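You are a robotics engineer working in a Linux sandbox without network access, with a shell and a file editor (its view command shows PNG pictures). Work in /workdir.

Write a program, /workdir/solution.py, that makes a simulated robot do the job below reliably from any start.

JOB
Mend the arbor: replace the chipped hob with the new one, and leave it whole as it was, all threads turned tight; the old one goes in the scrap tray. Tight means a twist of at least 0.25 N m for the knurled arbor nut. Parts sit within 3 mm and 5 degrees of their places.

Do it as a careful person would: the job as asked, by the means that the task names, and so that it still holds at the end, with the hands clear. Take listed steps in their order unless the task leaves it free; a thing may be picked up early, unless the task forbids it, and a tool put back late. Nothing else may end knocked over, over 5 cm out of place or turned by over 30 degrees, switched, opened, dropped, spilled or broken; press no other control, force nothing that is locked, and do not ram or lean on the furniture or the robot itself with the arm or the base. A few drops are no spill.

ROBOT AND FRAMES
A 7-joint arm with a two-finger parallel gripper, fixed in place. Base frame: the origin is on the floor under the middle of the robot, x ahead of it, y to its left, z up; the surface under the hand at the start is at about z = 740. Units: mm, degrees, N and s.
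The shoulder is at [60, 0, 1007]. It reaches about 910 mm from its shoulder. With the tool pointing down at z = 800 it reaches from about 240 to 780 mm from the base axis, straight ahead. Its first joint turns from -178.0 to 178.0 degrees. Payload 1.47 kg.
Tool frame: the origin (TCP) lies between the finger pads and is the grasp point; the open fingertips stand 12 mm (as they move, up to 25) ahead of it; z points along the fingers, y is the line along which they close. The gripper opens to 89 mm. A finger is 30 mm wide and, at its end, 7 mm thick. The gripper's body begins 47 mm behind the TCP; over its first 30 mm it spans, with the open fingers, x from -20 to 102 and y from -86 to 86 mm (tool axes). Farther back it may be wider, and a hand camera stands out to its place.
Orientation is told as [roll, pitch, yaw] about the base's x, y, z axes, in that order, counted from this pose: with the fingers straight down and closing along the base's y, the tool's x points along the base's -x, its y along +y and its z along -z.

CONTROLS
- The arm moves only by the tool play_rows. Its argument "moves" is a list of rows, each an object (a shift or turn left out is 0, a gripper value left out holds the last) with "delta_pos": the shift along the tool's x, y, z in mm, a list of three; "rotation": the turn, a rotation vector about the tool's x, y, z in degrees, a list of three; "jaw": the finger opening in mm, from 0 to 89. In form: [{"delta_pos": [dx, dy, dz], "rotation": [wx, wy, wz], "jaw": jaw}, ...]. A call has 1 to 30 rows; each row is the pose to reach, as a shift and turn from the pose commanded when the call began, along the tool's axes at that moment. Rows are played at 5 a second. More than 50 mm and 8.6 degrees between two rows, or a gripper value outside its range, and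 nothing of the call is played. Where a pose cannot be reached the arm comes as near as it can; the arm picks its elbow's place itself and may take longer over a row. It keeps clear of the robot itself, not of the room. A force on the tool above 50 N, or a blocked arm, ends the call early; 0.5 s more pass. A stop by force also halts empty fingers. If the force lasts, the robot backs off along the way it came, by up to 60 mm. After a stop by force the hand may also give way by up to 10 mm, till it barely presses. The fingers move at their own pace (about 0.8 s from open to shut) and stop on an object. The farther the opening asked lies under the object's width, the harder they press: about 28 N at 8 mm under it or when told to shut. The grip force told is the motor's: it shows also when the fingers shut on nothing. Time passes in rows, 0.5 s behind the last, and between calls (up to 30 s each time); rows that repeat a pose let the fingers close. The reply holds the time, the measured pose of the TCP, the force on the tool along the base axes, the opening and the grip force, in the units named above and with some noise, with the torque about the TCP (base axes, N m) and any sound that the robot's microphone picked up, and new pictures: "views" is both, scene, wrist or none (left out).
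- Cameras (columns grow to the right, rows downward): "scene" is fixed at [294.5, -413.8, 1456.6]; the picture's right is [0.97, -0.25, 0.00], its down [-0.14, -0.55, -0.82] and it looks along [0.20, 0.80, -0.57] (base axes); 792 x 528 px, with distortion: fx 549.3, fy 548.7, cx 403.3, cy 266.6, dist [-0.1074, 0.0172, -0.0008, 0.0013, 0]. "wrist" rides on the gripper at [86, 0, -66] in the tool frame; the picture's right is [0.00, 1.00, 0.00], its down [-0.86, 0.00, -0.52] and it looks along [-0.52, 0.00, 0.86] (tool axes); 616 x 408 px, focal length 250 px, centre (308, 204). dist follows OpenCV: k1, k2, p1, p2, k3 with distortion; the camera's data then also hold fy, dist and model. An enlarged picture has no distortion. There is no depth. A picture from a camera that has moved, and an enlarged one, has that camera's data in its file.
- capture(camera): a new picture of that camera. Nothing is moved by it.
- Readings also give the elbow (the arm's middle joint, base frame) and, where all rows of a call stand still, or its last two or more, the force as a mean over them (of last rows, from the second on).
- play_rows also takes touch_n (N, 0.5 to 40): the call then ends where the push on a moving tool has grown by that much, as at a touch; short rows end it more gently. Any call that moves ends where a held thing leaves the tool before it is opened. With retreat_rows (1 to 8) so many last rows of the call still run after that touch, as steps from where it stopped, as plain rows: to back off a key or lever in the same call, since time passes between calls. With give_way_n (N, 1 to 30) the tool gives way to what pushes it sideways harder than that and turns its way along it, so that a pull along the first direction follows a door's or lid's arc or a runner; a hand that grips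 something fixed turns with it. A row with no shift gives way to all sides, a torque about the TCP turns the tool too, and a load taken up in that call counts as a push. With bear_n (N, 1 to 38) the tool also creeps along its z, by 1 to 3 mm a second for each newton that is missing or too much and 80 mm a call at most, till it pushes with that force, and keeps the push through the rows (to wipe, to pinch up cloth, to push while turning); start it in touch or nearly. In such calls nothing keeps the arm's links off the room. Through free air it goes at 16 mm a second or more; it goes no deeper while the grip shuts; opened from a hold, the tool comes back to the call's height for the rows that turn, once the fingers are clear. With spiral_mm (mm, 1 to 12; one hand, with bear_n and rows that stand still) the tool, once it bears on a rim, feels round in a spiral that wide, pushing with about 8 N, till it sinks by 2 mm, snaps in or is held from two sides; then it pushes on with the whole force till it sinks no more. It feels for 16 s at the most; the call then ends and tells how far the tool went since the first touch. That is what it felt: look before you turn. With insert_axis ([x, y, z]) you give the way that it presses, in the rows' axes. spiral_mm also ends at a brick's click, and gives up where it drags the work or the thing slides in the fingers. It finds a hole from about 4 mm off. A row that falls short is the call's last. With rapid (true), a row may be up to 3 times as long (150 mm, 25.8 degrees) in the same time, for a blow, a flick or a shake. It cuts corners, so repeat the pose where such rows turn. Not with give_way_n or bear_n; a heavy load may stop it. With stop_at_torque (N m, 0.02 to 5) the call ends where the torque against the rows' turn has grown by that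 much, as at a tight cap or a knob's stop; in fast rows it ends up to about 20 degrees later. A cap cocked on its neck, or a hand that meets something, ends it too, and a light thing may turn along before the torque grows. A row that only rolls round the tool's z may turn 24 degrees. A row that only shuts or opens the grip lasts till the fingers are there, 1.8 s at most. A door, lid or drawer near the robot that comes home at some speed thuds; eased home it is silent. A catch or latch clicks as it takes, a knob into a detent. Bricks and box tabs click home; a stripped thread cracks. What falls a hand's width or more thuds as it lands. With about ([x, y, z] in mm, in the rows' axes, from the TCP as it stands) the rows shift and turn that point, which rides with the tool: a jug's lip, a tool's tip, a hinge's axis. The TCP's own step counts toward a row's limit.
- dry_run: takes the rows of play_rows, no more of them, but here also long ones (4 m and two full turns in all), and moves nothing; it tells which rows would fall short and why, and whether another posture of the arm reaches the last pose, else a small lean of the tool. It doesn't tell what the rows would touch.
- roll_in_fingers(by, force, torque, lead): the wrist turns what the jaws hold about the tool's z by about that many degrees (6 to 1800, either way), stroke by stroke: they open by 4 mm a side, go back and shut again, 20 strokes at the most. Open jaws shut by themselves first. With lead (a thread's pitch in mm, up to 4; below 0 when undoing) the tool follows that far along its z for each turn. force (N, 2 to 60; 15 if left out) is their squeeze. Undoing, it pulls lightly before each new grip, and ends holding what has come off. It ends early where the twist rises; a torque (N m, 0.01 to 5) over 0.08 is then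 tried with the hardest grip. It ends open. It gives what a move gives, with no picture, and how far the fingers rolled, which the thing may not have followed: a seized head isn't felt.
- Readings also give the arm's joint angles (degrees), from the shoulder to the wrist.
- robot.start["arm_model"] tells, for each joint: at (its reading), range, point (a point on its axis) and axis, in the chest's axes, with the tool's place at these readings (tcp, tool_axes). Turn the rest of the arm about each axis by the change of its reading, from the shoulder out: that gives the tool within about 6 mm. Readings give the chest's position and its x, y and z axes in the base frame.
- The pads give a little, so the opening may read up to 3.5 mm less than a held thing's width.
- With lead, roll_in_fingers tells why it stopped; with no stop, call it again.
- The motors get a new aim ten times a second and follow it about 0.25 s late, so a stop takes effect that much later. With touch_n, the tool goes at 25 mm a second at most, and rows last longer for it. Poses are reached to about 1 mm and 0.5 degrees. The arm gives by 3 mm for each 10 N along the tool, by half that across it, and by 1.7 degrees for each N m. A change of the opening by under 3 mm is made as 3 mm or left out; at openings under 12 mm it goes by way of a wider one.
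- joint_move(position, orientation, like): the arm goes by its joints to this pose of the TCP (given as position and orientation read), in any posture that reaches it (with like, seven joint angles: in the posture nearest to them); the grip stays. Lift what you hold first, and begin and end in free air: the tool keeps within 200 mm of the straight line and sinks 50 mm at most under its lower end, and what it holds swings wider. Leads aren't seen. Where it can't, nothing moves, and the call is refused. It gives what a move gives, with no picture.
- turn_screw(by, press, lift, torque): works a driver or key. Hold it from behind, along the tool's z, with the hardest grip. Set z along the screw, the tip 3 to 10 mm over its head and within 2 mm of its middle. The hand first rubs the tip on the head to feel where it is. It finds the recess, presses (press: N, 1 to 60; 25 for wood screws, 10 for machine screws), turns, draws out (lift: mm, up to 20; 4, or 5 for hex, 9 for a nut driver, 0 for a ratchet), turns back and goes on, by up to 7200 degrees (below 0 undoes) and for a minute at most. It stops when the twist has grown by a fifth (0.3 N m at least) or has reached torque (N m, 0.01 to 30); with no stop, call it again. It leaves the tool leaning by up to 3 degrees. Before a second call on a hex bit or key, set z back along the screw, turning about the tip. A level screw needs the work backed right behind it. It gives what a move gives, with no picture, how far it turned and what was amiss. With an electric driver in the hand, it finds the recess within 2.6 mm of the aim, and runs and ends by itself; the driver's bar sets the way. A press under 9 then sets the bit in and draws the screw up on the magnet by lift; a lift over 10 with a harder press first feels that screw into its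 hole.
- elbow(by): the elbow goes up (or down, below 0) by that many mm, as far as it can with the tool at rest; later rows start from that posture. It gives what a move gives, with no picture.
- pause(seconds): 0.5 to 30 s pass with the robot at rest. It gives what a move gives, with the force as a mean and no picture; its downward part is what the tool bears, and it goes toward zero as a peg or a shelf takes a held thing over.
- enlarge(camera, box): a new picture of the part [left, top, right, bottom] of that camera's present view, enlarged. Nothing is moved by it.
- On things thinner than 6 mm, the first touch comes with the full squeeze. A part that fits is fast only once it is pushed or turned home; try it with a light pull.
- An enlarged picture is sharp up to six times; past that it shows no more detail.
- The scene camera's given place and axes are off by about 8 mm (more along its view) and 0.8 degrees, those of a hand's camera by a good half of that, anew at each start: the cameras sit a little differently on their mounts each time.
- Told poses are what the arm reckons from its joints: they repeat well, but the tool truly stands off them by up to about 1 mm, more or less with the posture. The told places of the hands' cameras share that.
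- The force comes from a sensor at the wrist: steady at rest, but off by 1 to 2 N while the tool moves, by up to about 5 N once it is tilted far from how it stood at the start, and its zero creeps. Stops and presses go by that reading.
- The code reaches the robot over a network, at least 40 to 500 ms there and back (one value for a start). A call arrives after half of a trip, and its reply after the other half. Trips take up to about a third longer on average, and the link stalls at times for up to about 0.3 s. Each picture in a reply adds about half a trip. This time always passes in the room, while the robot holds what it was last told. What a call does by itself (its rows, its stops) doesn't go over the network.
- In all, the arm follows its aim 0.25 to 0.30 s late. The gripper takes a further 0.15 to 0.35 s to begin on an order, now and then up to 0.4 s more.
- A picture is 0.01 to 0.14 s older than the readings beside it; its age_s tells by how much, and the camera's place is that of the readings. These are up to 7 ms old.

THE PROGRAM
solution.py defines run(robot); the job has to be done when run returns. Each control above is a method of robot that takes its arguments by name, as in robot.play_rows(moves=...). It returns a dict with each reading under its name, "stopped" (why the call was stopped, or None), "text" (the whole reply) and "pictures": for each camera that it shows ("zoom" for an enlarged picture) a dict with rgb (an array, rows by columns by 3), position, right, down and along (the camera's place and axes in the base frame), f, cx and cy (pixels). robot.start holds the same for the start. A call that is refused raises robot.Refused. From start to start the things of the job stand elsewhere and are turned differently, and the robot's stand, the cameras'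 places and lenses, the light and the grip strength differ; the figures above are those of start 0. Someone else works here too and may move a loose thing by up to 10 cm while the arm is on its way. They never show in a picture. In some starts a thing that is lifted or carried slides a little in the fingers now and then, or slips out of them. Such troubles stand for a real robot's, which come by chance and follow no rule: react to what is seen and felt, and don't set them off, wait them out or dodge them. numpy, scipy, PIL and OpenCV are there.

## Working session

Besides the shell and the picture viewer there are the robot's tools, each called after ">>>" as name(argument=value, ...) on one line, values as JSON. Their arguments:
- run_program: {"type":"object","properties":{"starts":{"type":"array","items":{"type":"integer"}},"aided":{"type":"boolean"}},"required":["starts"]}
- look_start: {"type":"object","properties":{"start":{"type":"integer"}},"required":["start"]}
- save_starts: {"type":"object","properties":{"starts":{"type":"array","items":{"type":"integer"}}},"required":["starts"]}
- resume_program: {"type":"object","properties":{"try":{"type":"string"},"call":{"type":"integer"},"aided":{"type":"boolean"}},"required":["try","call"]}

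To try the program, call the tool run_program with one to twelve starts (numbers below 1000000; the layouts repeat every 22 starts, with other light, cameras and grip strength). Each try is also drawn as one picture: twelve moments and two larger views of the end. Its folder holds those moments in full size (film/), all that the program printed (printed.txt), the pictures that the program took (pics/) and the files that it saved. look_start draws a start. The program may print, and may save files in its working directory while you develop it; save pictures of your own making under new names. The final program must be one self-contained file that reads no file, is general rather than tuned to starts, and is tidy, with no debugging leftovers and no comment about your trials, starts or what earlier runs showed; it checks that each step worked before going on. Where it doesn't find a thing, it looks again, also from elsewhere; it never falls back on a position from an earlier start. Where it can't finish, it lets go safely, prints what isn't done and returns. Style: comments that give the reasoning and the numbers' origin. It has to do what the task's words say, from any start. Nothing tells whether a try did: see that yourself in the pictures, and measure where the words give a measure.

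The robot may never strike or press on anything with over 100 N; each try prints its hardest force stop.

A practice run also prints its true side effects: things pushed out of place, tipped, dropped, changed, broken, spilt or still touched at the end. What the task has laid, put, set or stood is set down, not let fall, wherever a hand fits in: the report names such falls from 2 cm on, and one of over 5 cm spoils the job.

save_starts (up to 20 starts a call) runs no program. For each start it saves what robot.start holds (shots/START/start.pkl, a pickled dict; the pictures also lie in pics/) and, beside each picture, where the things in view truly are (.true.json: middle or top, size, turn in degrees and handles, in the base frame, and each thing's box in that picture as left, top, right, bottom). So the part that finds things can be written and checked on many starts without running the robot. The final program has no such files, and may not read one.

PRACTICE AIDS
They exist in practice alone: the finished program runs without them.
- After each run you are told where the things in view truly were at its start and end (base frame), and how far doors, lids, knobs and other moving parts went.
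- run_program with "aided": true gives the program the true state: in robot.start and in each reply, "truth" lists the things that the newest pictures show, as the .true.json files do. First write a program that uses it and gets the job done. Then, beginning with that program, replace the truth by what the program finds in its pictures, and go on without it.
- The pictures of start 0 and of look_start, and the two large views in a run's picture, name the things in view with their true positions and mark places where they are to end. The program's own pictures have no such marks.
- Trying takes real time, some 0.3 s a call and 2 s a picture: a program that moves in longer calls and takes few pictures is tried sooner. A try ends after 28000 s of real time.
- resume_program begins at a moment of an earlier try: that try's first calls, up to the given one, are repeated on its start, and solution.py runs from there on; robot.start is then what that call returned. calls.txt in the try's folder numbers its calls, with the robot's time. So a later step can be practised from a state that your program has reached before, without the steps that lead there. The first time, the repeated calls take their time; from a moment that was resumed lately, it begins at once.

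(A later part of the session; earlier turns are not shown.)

```bash
cd /workdir && cat src/b_vision.py src/c_colour.py
```

```text
# ---------------------------------------------------------------- pictures

class Picture:
    """A picture with its camera. `mount` corrects the told camera pose, in its own axes."""

    def __init__(self, data, mount=Pose([0, 0, 0])):
        self.told = Pose(data["position"], np.stack([data[k] for k in ("right", "down", "along")], 1))
        self.camera = self.told @ mount
        self.focal = np.array([data["f"], data.get("fy", data["f"])])
        self.centre = np.array([data["cx"], data["cy"]])
        self.distortion = data.get("dist")
        self.size = np.array(data["rgb"].shape[1::-1])
        # Logarithms make an edge in shadow count as much as one in full light.
        self.log = np.log(cv2.GaussianBlur(data["rgb"].astype(np.float32), (0, 0), 0.7) + 10)
        self.edge_maps = {}

    def project(self, points):
        local = (points - self.camera.p) @ self.camera.axes
        xy = local[..., :2] / np.maximum(local[..., 2:], 1e-3)
        if self.distortion is not None:         # radial terms only; the others are tiny
            r2 = np.minimum((xy ** 2).sum(-1, keepdims=True), 1.5)
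            xy = xy * (1 + self.distortion[0] * r2 + self.distortion[1] * r2 ** 2)
        return self.centre + self.focal * xy

    def sample(self, image, points, outside=0):
        """Values of an image of this picture's size at a 2-D array of points in space."""
        pixels = np.clip(self.project(points), -9, 9999).astype(np.float32)
        return cv2.remap(image, pixels, None, cv2.INTER_LINEAR, borderValue=[outside] * 3)

    def pixel_size(self, point):
        return ((point - self.camera.p) @ self.camera.axes[:, 2]) / self.focal[0]

    def edge_map(self, blur):
        """Edge directions as doubled angles, so that dark-light and light-dark agree.

        Each edge is scaled to a crest of about 1; steps of under 8 % fade out."""
        blur = round(max(blur, 0.6), 1)
        if blur not in self.edge_maps:
            smooth = cv2.GaussianBlur(self.log, (0, 0), blur)
            gx, gy = cv2.Sobel(smooth, -1, 1, 0) / 8, cv2.Sobel(smooth, -1, 0, 1) / 8
            xx, yy, xy = (gx * gx).mean(2), (gy * gy).mean(2), (gx * gy).mean(2)
            window = np.ones((2 * int(1.5 * blur + 1) + 1,) * 2, np.uint8)
            crest = cv2.dilate(xx + yy, window) + (0.08 / (2.5 * np.hypot(blur, 1))) ** 2
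            self.edge_maps[blur] = np.dstack([(xx - yy) / crest, 2 * xy / crest]).astype(np.float32)
        return self.edge_maps[blur]

    def normals(self, points, tangents):
        """Unit normals, in the picture, of curves in space."""
        along = self.project(points + 0.1 * tangents) - self.project(points)
        return along[..., ::-1] * [1, -1] / np.maximum(norm(along), 1e-9)[..., None]

    def match(self, curves, axes, places, blur):
        """How well the curves lie on edges (0 to 1) with their origin at each of the places."""
        points, tangents = curves[:, 0] @ axes.T, curves[:, 1] @ axes.T
        middle = places.mean(0)
        nx, ny = self.normals(middle + points, tangents).T
        wanted = np.stack([nx * nx - ny * ny, 2 * nx * ny], 1) / len(points)
        edges = self.edge_map(blur / self.pixel_size(middle))
        return np.concatenate([
            np.tensordot(self.sample(edges, chunk[:, None] + points), wanted, 2)
            for chunk in np.array_split(places, len(places) // 5000 + 1)])

    def nearest_edges(self, curves, pose, reach):
        """For each curve point the edge near it: its pixel, and its normal times a weight."""
        points, tangents = pose @ curves[:, 0], curves[:, 1] @ pose.axes.T
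        across = np.cross(tangents, pose.axes[:, 2])
        steps = span(reach + 0.5, 0.1)
        line = points[:, None] + steps[:, None] * across[:, None]
        profile = sum(self.sample(self.log, line + side * tangents[:, None]) for side in (-0.4, 0, 0.4)) / 3
        slope = norm(profile[:, 4:] - profile[:, :-4])
        before, here, after, steps = slope[:, :-2], slope[:, 1:-1], slope[:, 2:], steps[3:-3]
        merit = ((here >= before) & (here > after)) * np.minimum(here, 0.3) * np.exp(-0.5 * (steps / reach) ** 2)
        best = np.arange(len(points)), merit.argmax(1)
        bend = np.minimum(before[best] - 2 * here[best] + after[best], -1e-6)
        offset = steps[best[1]] + np.clip(0.05 * (before[best] - after[best]) / bend, -0.05, 0.05)
        pixels = self.project(points + offset[:, None] * across)
        weight = np.minimum(merit[best] / 0.12, 1) * ((pixels > 12) & (pixels < self.size - 12)).all(1)
        return pixels, self.normals(points, tangents) * self.pixel_size(pose.p), weight


# Curves are arrays of (point, tangent) in the frame of a part.

def circle(radius, z=0.0, count=60):
    angle = (np.arange(count) + 0.5) * 2 * np.pi / count
    outward = np.stack([np.cos(angle), np.sin(angle), 0 * angle], 1)
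    return np.stack([radius * outward + z * UP, np.cross(UP, outward)], 1)


def notch(inner, outer, half_width, z=0.0):
    """The two flanks and the end of a keyway or key."""
    flanks = [[[x, y, z], [1, 0, 0]] for x in np.linspace(inner, outer - 0.4, 6) for y in (-half_width, half_width)]
    end = [[[outer, y, z], [0, 1, 0]] for y in np.linspace(-0.8, 0.8, 6) * half_width]
    return np.array(flanks + end, float)


KEYWAY = notch(11.6, 14.3, 3.1)
KEY = notch(11.6, 13.8, 2.9, KEY_TOP - 2 - SHAFT_TOP)       # widest 2 mm under its tip
SHAFT_END = np.concatenate([circle(9), circle(10, -1)])


def face_rims(part):
    """The two rims of the top face, which show from every side."""
    return np.concatenate([circle(part.face - CHAMFER), circle(part.bore + CHAMFER)])


def visible_rims(part, eye, loose):
    """All rims that an eye at this point of the part's frame sees.

    The lower rims fix the part's lean, but only show if it is off the arbor (`loose`)."""
    def facing(curves, normal_out, normal_up):
        normal = normal_out * np.cross(curves[:, 1], UP) + normal_up * UP
        ray = eye - curves[:, 0]
        return curves[(normal * ray).sum(1) > 0.3 * norm(normal) * norm(ray)]

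    rims = [face_rims(part), facing(circle(part.face, -CHAMFER), 1, 1), facing(circle(part.bore, -CHAMFER), -1, 1)]
    if loose:
        bottom = CHAMFER - part.height
        deep = circle(part.bore, bottom)
        at_mouth = deep[:, 0] + (eye - deep[:, 0]) * -bottom / max(eye[2] - bottom, 1)
        rims.append(deep[norm(at_mouth[:, :2]) < part.bore - 0.7])
        if part.mantle:
            rims.append(facing(circle(part.face, CHAMFER - part.mantle), 1, 0))
    return np.concatenate(rims)


def best_match(pictures, curves, orientations, places, blur):
    """The best of all orientations at all places, as (pose, score)."""
    scores = np.array([np.mean([p.match(curves, axes, places, blur) for p in pictures], 0) for axes in orientations])
    i, j = np.unravel_index(scores.argmax(), scores.shape)
    return Pose(places[j], orientations[i]), scores[i, j]


def refine(pictures, curves_of, pose, freedom, axes=np.eye(3), reaches=(1.2, 0.7, 0.4, 0.3)):
    """Pull curves onto the nearest edges. Returns the pose and the share of points on edges.

    `curves_of(eye)` gives the curves seen from a point. `freedom` says how far the pose
    may well be off: three shifts and three turns along the given axes."""
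    def moved(x):
        return pose.turned(axes @ x[3:], pose.p).shifted(axes @ x[:3])

    def gaps(x):
        now = moved(x)
        return np.concatenate([((p.project(now @ c[:, 0]) - pixels) * normals).sum(1)
                               for p, c, (pixels, normals, _) in zip(pictures, curves, edges)])

    x = np.zeros(6)
    for reach in reaches:
        curves = [curves_of(moved(x).inverse() @ p.camera.p) for p in pictures]
        edges = [p.nearest_edges(c, moved(x), reach) for p, c in zip(pictures, curves)]
        weight = np.concatenate([e[2] for e in edges])
        # The arctangent keeps stray edges, such as those of shadows, from pulling hard.
        x = least_squares(lambda x: np.r_[weight * np.arctan(gaps(x) / (0.4 * reach)), 2 * x / freedom], x).x
    return moved(x), np.mean((np.abs(gaps(x)) < 0.2) & (weight > 0.3))


def fit_in_fingers(picture, part, hand, expected):
    """Pose of a held part, and the share of its rims that was seen.

    Between flat pads it can only slide along them and turn about the closing line."""
    def leaning(pose, half, step):
        return [turn(hand.axes[:, 1] * angle) @ pose.axes for angle in span(half, step)]

    def rims(eye):
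        return visible_rims(part, eye, loose=True)

    slides = grid(span(10, 0.7), [0], span(14, 0.7)) @ hand.axes.T
    pose, _ = best_match([picture], rims(expected.inverse() @ picture.camera.p), leaning(expected, 21, 3),
                         expected.p + slides, 0.5)
    # The distance along the line of sight shows only in the size, so it needs a finer search.
    sight = (pose.p - picture.camera.p) / norm(pose.p - picture.camera.p)
    steps = grid(span(8, 0.8), span(1, 0.25), span(0.9, 0.3))
    slides = steps @ np.array([sight, np.cross(sight, hand.axes[:, 1]), hand.axes[:, 1]])
    pose, _ = best_match([picture], rims(pose.inverse() @ picture.camera.p), leaning(pose, 6, 1.5),
                         pose.p + slides, 0.15)
    return refine([picture], rims, pose, [2, 1, 2, 0.3, 3, 0.3], hand.axes, reaches=(0.4, 0.3))


def find_notch(pictures, curves, pose, within=180):
    """Turn the pose about its z till the dark notch fits. Returns the pose and a score."""
    angles = span(within, 1.0)
    z = curves[0, 0, 2]
    probes = np.array([[[12.9, y + dy, z] for dy in (-0.4, 0, 0.4)] for y in (-4.6, -1.5, 1.5, 4.6)])
    scores = []
    for angle in angles:
        axes, merit = pose.axes @ yaw(angle), []
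        for picture in pictures:
            left, inside_left, inside_right, right = picture.sample(picture.log, pose.p + probes @ axes.T).mean(1)
            contrast = min(norm(left - inside_left), norm(right - inside_right))
            merit.append(picture.match(curves, axes, pose.p[None], 0.3)[0] * (0.5 + min(contrast, 0.5)))
        scores.append(np.mean(merit))
    pose = Pose(pose.p, pose.axes @ yaw(angles[np.argmax(scores)]))
    pose, _ = refine(pictures, lambda eye: curves, pose, [1e-3] * 5 + [3], pose.axes)
    return pose, max(scores)


# ---------------------------------------------------------------- colours on the bench

CELL = 4.0
CELLS = np.stack(np.meshgrid(np.arange(-300, 1100, CELL), np.arange(-1000, 1000, CELL), [0.0], indexing="ij"), -1)[:, :, 0]


def tints(picture):
    """Logarithms of red and of blue over green, which don't depend on the brightness."""
    smooth = cv2.GaussianBlur(picture.log, (0, 0), 0.8)
    return smooth[..., [0, 2]] - smooth[..., [1]]


def bench_tint(picture):
    """The green top's own tint: all colours are judged against it, to cancel the light's cast."""
    tint = tints(picture)
    greenish = (tint[..., 0] < -0.08) & (tint[..., 1] < 0) & (picture.log.mean(2) > 3.5)
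    return np.median(tint[greenish], 0) if greenish.sum() > 500 else np.zeros(2)


def colour_map(picture, bench, colour, z):
    """Which cells of the level plane at height z show that colour."""
    red, blue = np.moveaxis(tints(picture) - bench, 2, 0)
    mask = {"green": (np.abs(red) < 0.14) & (np.abs(blue) < 0.15),
            "blue": (blue > 0.27) & (red < 0.15),
            "red": (red > 0.75) & (blue > -0.1),
            "gold": (red > 0.3) & (blue < -0.36)}[colour] & (picture.log.mean(2) > 3.2)
    return picture.sample(mask.astype(np.float32), CELLS + z * UP) > 0.5


def disc(diameter):
    return cv2.getStructuringElement(cv2.MORPH_ELLIPSE, (int(diameter / CELL) | 1,) * 2)


@dataclass
class Blob:
    centre: np.ndarray       # of the smallest rectangle round it
    short: float
    long: float
    area: float
    on_bench: float          # share of green in its surroundings


def blobs(picture, bench, colour, z, bridge=12):
    """Patches of a colour, taken to lie at height z. Gaps up to `bridge` are closed."""
    mask = cv2.morphologyEx(colour_map(picture, bench, colour, z).astype(np.uint8), cv2.MORPH_CLOSE, disc(bridge))
    mask = cv2.morphologyEx(mask, cv2.MORPH_OPEN, disc(12))
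    green = colour_map(picture, bench, "green", z)
    count, labels = cv2.connectedComponents(mask)
    found = []
    for label in range(1, count):
        patch = (labels == label).astype(np.uint8)
        centre, sides, _ = cv2.minAreaRect(CELLS[patch > 0][:, :2].astype(np.float32))
        around = cv2.dilate(patch, disc(80)) > cv2.dilate(patch, disc(24))
        found.append(Blob(at_height(centre, z), min(sides) + CELL, max(sides) + CELL, patch.sum() * CELL ** 2,
                          green[around].mean() if around.any() else 0))
    return found


def arbor_candidates(picture, bench):
    """Places that look like the arbor's foot plate, the likeliest first.

    The leaflet's blue drawing lies on white, and blue furniture beyond the bench."""
    found = [b for b in blobs(picture, bench, "blue", BASE_TOP)
             if 5000 < b.area and b.long < 300 and b.on_bench > 0.3 and 300 < norm(b.centre[:2]) < 900]
    return [b.centre for b in sorted(found, key=lambda b: -b.area * b.on_bench)]


def tray_candidates(picture, bench):
    found = [b for b in blobs(picture, bench, "red", TRAY_RIM) if b.area > 5000 and b.long < 260]
    return sorted(found, key=lambda b: -b.area)
```

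```bash
cd /workdir && cat dev/base.py dev/e6.py
```

```text
import numpy as np, json, pickle, time, re
from scipy.spatial.transform import Rotation as Rot
np.set_printoptions(precision=1,suppress=True,linewidth=200)
R0=np.diag([-1.,1.,-1.]); UP=np.array([0,0,1.])
def rot_of(o): return Rot.from_euler('xyz',o,degrees=True).as_matrix()@R0
def rv(v): return Rot.from_rotvec(v,degrees=True).as_matrix()
def vec(R): return Rot.from_matrix(R).as_rotvec(degrees=True)
def Rz(a): return rv([0,0,a])
def Ry(a): return rv([0,a,0])
def wrap(a): return (a+180)%360-180
def az(v): return np.degrees(np.arctan2(v[1],v[0]))
def hdir(a): return Rz(a)[:,0]
def radial(p): return az([p[0]-60,p[1]])
def tool(a,tilt=0): return Rz(a)@Ry(-tilt)@Rz(180)@R0
def split(R):
    z=R[:,2]; ax=np.cross(-UP,z); s=np.linalg.norm(ax); sw=ax/max(s,1e-9)*np.degrees(np.arctan2(s,-z[2]))
    return sw, az((rv(sw).T@R)[:,0])
class Stop(Exception): pass
class Arm:
    def __init__(s,robot):
        s.r=robot; s.take(robot.start); s.cp=s.p.copy(); s.cR=s.R.copy(); s.q=True
    def take(s,rep):
        s.rep=rep; s.p=np.array(rep['position'],float); s.R=rot_of(rep['orientation']); s.F=np.array(rep.get('mean force',rep['force'])); s.T=np.array(rep['wrist_torque']); return rep
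    def log(s,tag):
        rep=s.rep; print(f"{tag} p{s.p} c{s.cp-s.p} o{rep['orientation']} F{s.F} T{rep['wrist_torque']} {rep['opening']}/{rep['grasp_force']} t{rep['time']}",(rep['stopped'] or '')[:150].replace('the force on the tool changed by as much as was asked; the commanded pose now lies on the row','touch').split("'s line")[0])
    def play(s,poses,tag=None,free=False,**kw):
        rows=[]
        for q in poses:
            row={'delta_pos':[float(x) for x in s.cR.T@(q[0]-s.cp)],'rotation':[float(x) for x in (q[3] if len(q)>3 else vec(s.cR.T@q[1]))]}
            if len(q)>2 and q[2] is not None: row['jaw']=float(q[2])
            rows.append(row)
        rep=s.take(s.r.play_rows(moves=rows,**kw))
        if rep['stopped'] or 'bear_n' in kw or 'give_way_n' in kw: s.cp,s.cR=s.p.copy(),s.R.copy()
        else:
            s.cp,s.cR=np.array(poses[-1][0],float),poses[-1][1]
            if free:
                k=1 if np.linalg.norm(s.cp-s.p)>2 else 0.3
                if k==1: s.log('MISMATCH')
                s.cp=s.cp+k*(s.p-s.cp); s.cR=rv(k*vec(s.R@s.cR.T))@s.cR
        if tag or rep['stopped']: s.log(tag)
        if rep['stopped'] and not any(k in kw for k in ('touch_n','bear_n','stop_at_torque')) or 'limit' in (rep['stopped'] or ''): txt(rep); raise Stop(rep['stopped'])
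        if 'sound' in rep['text'] or 'heard' in rep['text']: txt(rep)
        return rep
    def go(s,p,R=None,step=45,ang=8,jaw=None,hold=0,tag=None,**kw):
        p=np.array(p,float); R=s.cR if R is None else R
        sw0,a0=split(s.cR); sw1,a1=split(R)
        j7=s.rep['joint angles'][6]+s.rep['joint angles'][4]*0
        r0=radial(s.cp); a0=r0-j7+wrap(a0-(r0-j7)); r1=r0+wrap(radial(p)-r0); a1=r1+wrap(a1-r1)
        if np.linalg.norm(vec(s.cR.T@R))<30: a1=a0+wrap(a1-a0)
        n=int(max(1,np.ceil(np.linalg.norm(p-s.cp)/step),np.ceil(np.hypot(np.linalg.norm(sw1-sw0),a1-a0)*1.05/ang)))
        P=[(s.cp+(p-s.cp)*t,rv(sw0+(sw1-sw0)*t)@tool(a0+(a1-a0)*t),jaw) for t in np.arange(1,n+1)/n]; P+=[P[-1]]*hold
        for i in range(0,len(P),20):
            rep=s.play(P[i:i+20],tag=tag,**kw)
            if rep['stopped']: break
        return rep
    def settle(s,p,R=None,tol=0.7):
        R=s.cR if R is None else R
        s.go(p,R,step=20,free=True)
        for k in range(1):
            e=np.array(p)-s.p
            if np.linalg.norm(e)<tol: break
            s.go(s.cp+e*0.7,rv(0.7*vec(R@s.R.T))@s.cR)
    def fly(s,p,R=None,**kw): return s.go(p,R,free=True,**kw)
    def jaw(s,j,tag=None): return s.play([(s.cp,s.cR,j)],tag=tag)
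    def roll(s,deg,dz=0,step=24,tag=None,pre=None,post=None,**kw):
        n=int(np.ceil(abs(deg)/step))
        P=[(s.cp+UP*dz*t,s.cR@Rz(deg*t),None,[0,0,deg*t]) for t in np.arange(1,n+1)/n]
        if pre is not None: P=[(s.cp,s.cR,pre)]+P
        if post is not None: P=P+[P[-1][:2]+(post,P[-1][3])]
        return s.play(P,tag=tag,**kw)
    def zoom(s,P,rad,name):
        Rt=s.R; c=s.p+Rt@[86,0,-66]; d=Rt.T@(np.array(P)-c); z=d@[-.5165,0,.8562]; u=308+250*d[1]/z; v=204+250*(d@[-.8562,0,-.5165])/z
        h=250*rad/z; w=h*616/408
        rep=s.r.enlarge(camera='wrist',box=[int(max(0,u-w)),int(max(0,v-h)),int(min(616,u+w)),int(min(408,v+h))])
        s.keep(rep['pictures']['zoom'],name,rep)
    def keep(s,pic,name,rep):
        s.n=getattr(s,'n',0)+1
        pickle.dump(dict(pic,truth=rep.get('truth'),p=s.p,R=s.R,opening=s.rep['opening']),open(f'v_{s.n:02d}_{name}.pkl','wb'))
def truth(rep,name):
    for t in rep.get('truth',[]):
        if t['name']==name and ('centre' in t): return t
def txt(rep):
    print('   |',' ; '.join(l for l in rep['text'].split('\n') if not re.match('chest|elbow|time|position|orientation|force|wrist_t|opening|grasp',l)))
import cv2
NUT,MED,BUSH,LONG,OLD,NEW='knurled arbor nut','medium spacing ring','running bush','long spacing ring','chipped hob','hob'
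H={NUT:20,MED:16,BUSH:30,LONG:22,OLD:40,NEW:40}; D={NUT:38,MED:36,BUSH:48,LONG:36,OLD:53,NEW:53}
SEAT={NUT:926,MED:910,BUSH:880,LONG:858,OLD:818,NEW:818}
GZ={NUT:26,MED:26.5,BUSH:29,LONG:35.5,NEW:36}
def freemap(pics):
    X,Y=np.meshgrid(np.arange(-200,1000,4.),np.arange(-900,900,4.),indexing='ij'); P=np.stack([X,Y,X*0+740],-1); free=np.zeros(X.shape,bool)
    for c in pics:
        L=np.log(cv2.GaussianBlur(c['rgb'].astype(np.float32),(0,0),1.0)+4); r=L[...,0]-L[...,1]; b=L[...,2]-L[...,1]; v=L.mean(2)
        g=(r<-0.08)&(b<0)&(v>3.3); green=(np.abs(r-np.median(r[g]))<0.15)&(np.abs(b-np.median(b[g]))<0.15)&(v>3.3)
        green=cv2.morphologyEx(green.astype(np.uint8),cv2.MORPH_OPEN,np.ones((5,5)))
        d=P-c['position']; z=np.maximum(d@c['along'],1); u=c['cx']+c['f']*(d@c['right'])/z; w=c['cy']+c['f']*(d@c['down'])/z
        free|=cv2.remap(green,u.astype(np.float32),w.astype(np.float32),cv2.INTER_NEAREST)>0
    return P,cv2.distanceTransform(free.astype(np.uint8),cv2.DIST_L2,5)*4
def run(robot):
    a=Arm(robot)
    try: job(robot,a)
    except Stop as e:
        print('ABORT',e); a.cp,a.cR=a.p.copy(),a.R.copy()
        robot.pause(seconds=2); rep=robot.capture(camera='wrist'); a.keep(rep['pictures']['wrist'],'abort',rep); rep=robot.capture(camera='scene'); print([(t['name'],t['centre'],t['yaw'],t['tilt']) for t in rep['truth'] if 'centre' in t])
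def job(robot,a):
    rng=np.random.default_rng(int(robot.start['position'][0]*10))
    def see(name,cam='wrist'):
        rep=robot.capture(camera=cam); t=truth(rep,name)
        if t is None and cam=='wrist': return see(name,'scene')
        print('      T',name,t and (t['centre'],t['yaw'],t['tilt'])); return t
    t=truth(robot.start,'milling arbor'); A=np.array(t['centre'])*[1,1,0]; key=t['yaw']-90; ra=radial(A); RV=tool(ra)
    tray=[np.array(t['top']) for t in robot.start['truth'] if t['name']=='scrap tray' and 'top' in t][0]
    def camat(P,R,dist,d=UP): return np.array(P)+np.array(d)*dist-R@[86,0,-66]
    a.fly(A-hdir(ra)*200+[0,0,1130],RV); rep=robot.capture(camera='wrist'); a.keep(rep['pictures']['wrist'],'survey',rep)
    A=np.array(truth(rep,'milling arbor')['centre'])*[1,1,0]; top=A+[0,0,946]
    P,dist=freemap([rep['pictures']['wrist'],robot.start['pictures']['wrist']]); r=np.hypot(P[...,0]-60,P[...,1]); dA=np.hypot(P[...,0]-A[0],P[...,1]-A[1])
    park={}
    for n in (NEW,NUT,MED,BUSH,LONG):
        ok=(dist>(85 if n==NEW else 55))&(dA>175)&(r>(420 if n==NEW else 260))&(r<600); i=np.unravel_index(np.argmin(np.where(ok,dA,1e9)),dA.shape); park[n]=P[i]; assert ok[i]
        dist=np.minimum(dist,np.hypot(P[...,0]-P[i][0],P[...,1]-P[i][1])-(50 if n==NEW else 25))
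        if n==NEW:
            q=P[i]-hdir(radial(P[i]))*100; dist=np.minimum(dist,np.hypot(P[...,0]-q[0],P[...,1]-q[1])-15)
    print(park)
    for k,(da,tilt,off,d) in enumerate([(0,0,0,140),(80,0,-20,100),(-80,0,-20,100),(0,0,-70,100),(0,45,0,130)]):
        R=tool(ra+da,tilt); a.fly(camat(top,R,d)-hdir(ra+da)*off,R,hold=1); a.zoom(top,30,f'cal{k}')
    a.fly(A+[0,0,980],RV,jaw=56); t=see('milling arbor'); A=np.array(t['centre'])*[1,1,0]; a.settle(A+[0,0,952],RV); a.log('at nut')
    print(a.rep['joint angles']); j7=a.rep['joint angles'][6]
    a.roll(160-j7); a.jaw(28,'grip')
    for k in range(8):
        a.roll(-320,dz=1.33,tag='undo')
        if k>=3:
            p=a.cp.copy(); z=a.p[2]; a.go(p+UP*4,hold=1,tag='pull')
            if a.p[2]>z+2.5: break
            a.go(p)
        a.roll(320,pre=50,post=28)
    else: raise Stop('nut')
    a.go(a.cp+UP*12,step=5,touch_n=8,tag='off'); a.roll(160+j7)
    def down(n,P,R,gz):
        a.fly([P[0],P[1],max(a.cp[2],975)],R); a.fly(P+UP*(gz+14),R,tag='over'); a.go(P+UP*(gz-5),step=3,touch_n=1.5,tag='set'); a.jaw(D[n]+22)
    def held(n):
        if a.rep['opening']<D[n]-4: raise Stop('lost '+n)
    for n in (NUT,MED,BUSH,LONG):
        if n!=NUT:
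            a.fly([*a.cp[:2],975]); R=tool(ra); a.fly(camat(A+UP*936,R,100),R,hold=1); a.zoom(A+UP*926,28,'on_'+n.split()[0])
            a.fly(A+UP*972,RV,jaw=D[n]+20); t=see('milling arbor'); A=np.array(t['centre'])*[1,1,0]; a.settle(A+UP*(SEAT[n]+GZ[n]),RV); a.jaw(D[n]-10,'grip '+n); a.go(A+UP*(944+GZ[n]),step=5,touch_n=10,tag='lift')
            if a.rep['stopped']: raise Stop('jam')
        a.zoom(a.p+UP*(H[n]-GZ[n]-5),36,'held_'+n.split()[0]); held(n)
        down(n,park[n],RV,GZ[n]); a.fly(a.cp+UP*50); a.fly(camat(park[n]+UP*H[n],RV,140),hold=1); a.zoom(park[n]+UP*H[n],36,'park_'+n.split()[0])
    def tcp(G,R): return np.array(G)-R@[0,0,5]
    ah=key+36*np.round((ra-key)/36); ah=ra+wrap(ah-ra); RT=tool(ah,48)
    a.fly([*a.cp[:2],975]); a.fly(tcp(A+UP*965,RT),RT,jaw=75,hold=1); a.zoom(A+UP*900,40,'on_old'); print(a.rep['joint angles'])
    a.go(tcp(A+UP*847,RT),step=5,touch_n=4); a.jaw(43,'grip old'); a.go(tcp(A+UP*975,RT),step=5,touch_n=14,tag='lift'); 
    if a.rep['stopped']: raise Stop('jam')
    a.zoom(a.p,40,'held_old'); held(OLD)
    R=tool(radial(tray),48); a.fly(tcp([*tray[:2],975],R),R); rep=robot.capture(camera='wrist'); a.keep(rep['pictures']['wrist'],'tray',rep); t=truth(rep,'scrap tray'); print(t and t['centre'],tray)
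    if t: tray[:2]=t['centre'][:2]
    a.fly(tcp([*tray[:2],880],R)); a.go(tcp(tray+UP*24,R),step=5,touch_n=2,tag='set'); print(a.rep['joint angles']); a.jaw(70); a.fly([*a.cp[:2],975]); print(a.rep['joint angles'])
    R=tool(ra,20); a.fly(camat(A+UP*936,R,130),R,hold=1); a.zoom(A+UP*925,25,'bare')
    R=tool(ra,0); a.fly(camat(A+UP*936,R,110)+hdir(key)*25,R,hold=1); a.zoom(A+UP*900,35,'bare2')
    t=see(NEW); Hn=np.array(t['centre']); rh=radial(Hn); R=tool(rh); a.fly([*(Hn-hdir(rh)*86)[:2],975],R); a.fly(camat(Hn,R,170),R,hold=1); a.zoom(Hn+UP*20,45,'new')
    t=see(NEW); Hn=np.array(t['centre'])-UP*20; hy=t['yaw']
    S=park[NEW]; turn=wrap(key+wrap(radial(S)-ah)-hy)
    g=hy+36*np.round((rh-turn/2-hy)/36); g=rh+wrap(g-rh); R=tool(g)
    a.fly(Hn+UP*120,R,jaw=80); a.settle(Hn+UP*36,R); a.jaw(43,'grip new'); a.fly([*a.cp[:2],975],tag='lift'); a.zoom(a.p,40,'heldv_new'); held(NEW)
    R=tool(g+turn); a.fly([*S[:2],975],R); a.fly(S+UP*50,tag='over'); a.go(S+UP*30,step=3,touch_n=2,tag='set'); a.jaw(80); a.fly(a.cp+UP*90)
    t=see(NEW); S=np.array(t['centre'])-UP*20; R=tool(t['yaw']+ah-key,48)
    a.fly(tcp(S+UP*110,R),R,hold=1); a.zoom(S+UP*40,45,'staged'); a.settle(tcp(S+UP*30,R),R); print(a.rep['joint angles']); a.jaw(43,'grip new'); a.fly([*a.cp[:2],985],tag='lift'); held(NEW)
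    def insert(n,R,at):
        err=hdir(rng.uniform(0,360))*rng.uniform(0,3); dang=rng.uniform(-6,6); print('INSERT',n,'err',err,'dang',round(dang,1))
        R=Rz(dang)@R; B=A+np.array(err)
        a.fly([*at(B,R,0)[:2],a.cp[2]],R); a.settle(at(B,R,944),R); a.log('hover '+n); a.zoom(at(A,R,944)+UP*5,40,'hover_'+n.split()[0]); see(n); held(n); W=a.F.copy()
        off=at(B,R,0)[2]; last=1e9; sgn=-np.sign(dang)
        for k in range(10):
            rep=a.go(a.cp+UP*(off+SEAT[n]-4-a.cp[2]),step=5,touch_n=4,tag='down')
            z=a.p[2]-off; print('   bottom',round(z,1))
            if z<SEAT[n]+1.5 or not rep['stopped']: break
            a.go(a.cp-UP*3,hold=1,tag='press')
            if a.p[2]-off<z-1.2: continue
            z=a.p[2]-off
            if z>932: txt(a.play([(a.cp,a.cR)]*2,bear_n=6,spiral_mm=4,insert_axis=[float(x) for x in a.cR.T@-UP],tag='spiral')); continue
            f=(a.F-W)*[1,1,0]
            if np.linalg.norm(f)>2.5:
                a.go(a.cp+f*0.25,hold=1,tag='yield')
                if a.p[2]-off<z-1.2: continue
            c=np.array([*A[:2],a.cp[2]]); p0=a.cp.copy(); Rb=a.cR
            for d in np.arange(1,9)*sgn:
                a.go(c+Rz(d)@(p0-c),Rz(d)@Rb,tag=f'wig{d}')
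                if a.p[2]-off<z-1.0: break
            else: raise Stop('no key')
        else: raise Stop('no seat')
        a.jaw(D[n]+20,'open'); a.fly([*a.cp[:2],975],step=25); see(n)
    insert(NEW,RT,lambda B,R,z:tcp(B+UP*(z+30),R))
    for n in (LONG,BUSH,MED,NUT):
        a.fly([*park[n][:2],975],RV); a.fly(park[n]+UP*100,jaw=D[n]+24); t=see(n); P=np.array(t['centre'])-UP*H[n]/2
        if np.linalg.norm(P-park[n])>6: a.fly(P+UP*100); print('MOVED')
        a.settle(P+UP*GZ[n],RV); a.jaw(D[n]-10,'grip '+n); a.fly([*a.cp[:2],946+GZ[n]],tag='lift'); held(n)
        if n!=NUT: insert(n,tool(ra+wrap(key-t['yaw'])),lambda B,R,z:B+UP*(z+GZ[n]))
    a.fly(A+UP*972); j7=a.rep['joint angles'][6]; a.roll(-160-j7); a.settle(A+UP*968); a.go(a.cp-UP*15,step=2,touch_n=3,tag='nut down'); see(NUT)
    a.go(a.cp-UP*1.5,hold=1,tag='press')
    for k in range(8):
        rep=a.roll(320,dz=-1.33,stop_at_torque=0.15,tag='do up')
        if rep['stopped']: txt(rep); break
        a.roll(-320,pre=50,post=28)
    see(NUT); a.roll(-60,pre=50,post=28,tag='back')
    for k in range(16):
        a.roll(3,step=1.5,tag='tight')
        if abs(a.T[2])>0.45: break
    a.jaw(56,'open'); see(NUT); see('milling arbor'); a.jaw(28,'grip')
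    for k in range(3): a.roll(-1,step=1,tag='loosen')
    a.jaw(56); a.go(a.cp+UP*20); see(NUT)
```

```bash
cd /workdir && cat dev/v0.py | sed -n 1,200p; cat dev/pk.py dev/mont.py; cat list2.py
```

```text
import numpy as np, cv2, pickle, glob
from scipy.spatial.transform import Rotation as Rot
from scipy.optimize import least_squares
from scipy.ndimage import map_coordinates
np.set_printoptions(precision=2,suppress=True,linewidth=200)
def rv(v): return Rot.from_rotvec(v,degrees=True).as_matrix()
class View:
    def __init__(s,pic):
        s.pic=pic; s.rgb=pic['rgb']; s.log=np.log(cv2.GaussianBlur(s.rgb.astype(np.float32),(0,0),0.7)+10)
        s.p0=np.array(pic['position']); s.A0=np.stack([pic['right'],pic['down'],pic['along']],1); s.f=pic['f']; s.c=np.array([pic['cx'],pic['cy']]); s.mount(np.zeros(6))
    def mount(s,m): s.p=s.p0+s.A0@m[:3]; s.A=s.A0@rv(m[3:]); return s
    def proj(s,P):
        d=(P-s.p)@s.A; return s.c+s.f*d[...,:2]/d[...,2:]
    def sample(s,P,img=None):
        uv=s.proj(P).astype(np.float32); return cv2.remap(s.log if img is None else img,uv[...,0],uv[...,1],cv2.INTER_CUBIC,borderMode=cv2.BORDER_REPLICATE)
def ortho(v,C,half,res,img=None):
    t=np.arange(-half,half+1e-6,res); X,Y=np.meshgrid(t,t); P=C+np.stack([X,Y,0*X],-1); return P,v.sample(P,img)
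def scan(v,C,radii,half=12,res=0.25):
    P,I=ortho(v,C,half+max(radii)+2,res); I=cv2.GaussianBlur(I,(0,0),1.0)
    gx=cv2.Sobel(I,-1,1,0)/8; gy=cv2.Sobel(I,-1,0,1)/8
    xx,yy,xy=(gx*gx).mean(2),(gy*gy).mean(2),(gx*gy).mean(2); n=xx+yy+0.02**2
    k=int(max(radii)/res+3); t=np.arange(-k,k+1)*res; X,Y=np.meshgrid(t,t); r=np.hypot(X,Y); ph=np.arctan2(Y,X)
    w=sum(np.exp(-.5*((r-q)/res)**2)/q for q in radii); w/=w.sum()
    S=cv2.filter2D((xx-yy)/n,-1,w*np.cos(2*ph))+cv2.filter2D(2*xy/n,-1,w*np.sin(2*ph))
    S[:k]=S[-k:]=0; S[:,:k]=S[:,-k:]=0
    i=np.unravel_index(S.argmax(),S.shape); return P[i],S[i]
def load(run,name): return [View(pickle.load(open(f,'rb'))) for f in sorted(glob.glob(f'runs/{run}/v_*_{name}.pkl'))]
def tr(v,name):
    for t in v.pic['truth'] or []:
        if t['name']==name and 'centre' in t: return t
def circle(r,z=0,n=72,a0=0,a1=360):
    a=np.radians(a0+(np.arange(n)+.5)*(a1-a0)/n); N=np.stack([np.cos(a),np.sin(a),0*a],1); return np.hstack([N*r+[0,0,z],N,np.cross([0,0,1],N)])
def edges(v,C,R,shape,reach):
    P,N,T=C+shape[:,:3]@R.T,shape[:,3:6]@R.T,shape[:,6:]@R.T
    t=np.arange(-reach-.6,reach+.61,.1); 
    I=sum(v.sample(P[:,None]+t[:,None]*N[:,None]+k*T[:,None]) for k in (-.4,0,.4))/3
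    g=np.linalg.norm(I[:,4:]-I[:,:-4],axis=2); t=t[2:-2]
    pk=(g[:,1:-1]>=g[:,:-2])&(g[:,1:-1]>g[:,2:]); sc=pk*np.minimum(g[:,1:-1],.3)*np.exp(-.5*(t[1:-1]/reach)**2)
    i=sc.argmax(1)+1; k=np.arange(len(P)); a,b,c=g[k,i-1],g[k,i],g[k,i+1]; off=t[i]+.05*(a-c)/np.minimum(a-2*b+c,-1e-6)
    uv=v.proj(P+off[:,None]*N); d=v.proj(P+.1*T)-v.proj(P); n=d[:,::-1]*[1,-1]/np.linalg.norm(d,axis=1,keepdims=True)
    w=np.clip(sc.max(1)/.12,0,1)*((uv>2)&(uv<np.array(v.rgb.shape[1::-1])-3)).all(1)
    return uv,n*np.linalg.norm(C-v.p)/v.f,w,off
def resid(v,C,R,shape,e): return ((v.proj(C+shape[:,:3]@R.T)-e[0])*e[1]).sum(1)*e[2]
def fit(v,C,R,shape):
    for reach in (1.2,.6,.5):
        e=edges(v,C,R,shape,reach); C=least_squares(lambda x:resid(v,x,R,shape,e),C,loss='cauchy',f_scale=.15).x
    return C,e
I3=np.eye(3)
def calib(run,verbose=False):
    vs=load(run,'cal?'); A=np.array(tr(load(run,'survey')[0],'milling arbor')['centre']); A[2]=946; sh=np.vstack([circle(18.9),circle(10.4)]); seen=[]
    for v in vs:
        best=max(((scan(v,A+[0,0,dz],[10.2,18.8])) for dz in range(-9,10,3)),key=lambda x:x[1]); C,e=fit(v,best[0],I3,sh); seen.append((C-v.p0)@v.A0)
    def res(x):
        r=[]
        for v,q in zip(vs,seen):
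            v.mount(x[:6]); d=(np.array([x[6],x[7],946])-v.p)@v.A-q; u=q/np.linalg.norm(q); r+=list((d-.75*(d@u)*u)/.3)
        return np.r_[r,x[:3]/5,x[3:6]/.4]
    o=least_squares(res,np.r_[np.zeros(6),A[:2]])
    if verbose: print(run,o.x[:6],o.x[6:]-A[:2],'sd',np.sqrt(np.diag(np.linalg.inv(o.jac.T@o.jac))),'\n   ',o.fun[:15]*.3)
    return o.x[:6],np.array([*o.x[6:],0])
import sys,pickle
from PIL import Image,ImageDraw
out=sys.argv[1]; cols=int(sys.argv[2]); w=int(sys.argv[3]); fs=sys.argv[4:]
h=w*2//3
M=Image.new('RGB',(w*cols,h*((len(fs)+cols-1)//cols)))
for i,f in enumerate(fs):
    im=Image.fromarray(pickle.load(open(f,'rb'))['rgb']); s=min(w/im.width,h/im.height); im=im.resize((int(im.width*s),int(im.height*s)),Image.LANCZOS)
    ImageDraw.Draw(im).text((3,3),'/'.join(f.split('/')[-2:]),fill=(255,255,0))
    M.paste(im,((i%cols)*w,(i//cols)*h))
M.save(out)
import sys,glob
from PIL import Image,ImageDraw
out=sys.argv[1]; cols=int(sys.argv[2]); w=int(sys.argv[3]); fs=sys.argv[4:]
h=w*2//3
M=Image.new('RGB',(w*cols,h*((len(fs)+cols-1)//cols)))
for i,f in enumerate(fs):
    im=Image.open(f).convert('RGB'); s=min(w/im.width,h/im.height); im=im.resize((int(im.width*s),int(im.height*s)),Image.LANCZOS)
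    ImageDraw.Draw(im).text((3,3),'/'.join(f.split('/')[-3:]),fill=(255,255,0))
    M.paste(im,((i%cols)*w,(i//cols)*h))
M.save(out)
import json,pickle,sys
import numpy as np
np.set_printoptions(precision=2,suppress=True,linewidth=200)
for s in map(int,sys.argv[1:]):
    st=pickle.load(open(f'shots/{s}/start.pkl','rb'))
    th={}
    for c in ('scene','wrist'):
        for t in json.load(open(f'shots/{s}/pics/000_{c}.true.json'))['things']:
            th[t['name']]=t
    w=st['pictures']['wrist']; sc=st['pictures']['scene']
    a=th['milling arbor']['centre']; T=th['scrap tray']; T=T.get('top') or T['centre']
    H=th.get('hob',{'centre':[0,0,0],'tilt':None,'yaw':None})
    print(s,'ch',st['chest position'][2],'arbor',a,th['milling arbor']['yaw'],'r',round(np.hypot(*a[:2])),'hob',H['centre'],H['yaw'],'tilt',H['tilt'],round(np.hypot(*H['centre'][:2])),'tray',T,round(np.hypot(*T[:2])), [ (n[0],t['foot_top_z'][0]) for n,t in th.items() if 'ring' in n and 'spring' not in n or 'bush' in n], th['chipped hob']['yaw']-th['milling arbor']['yaw'])
```

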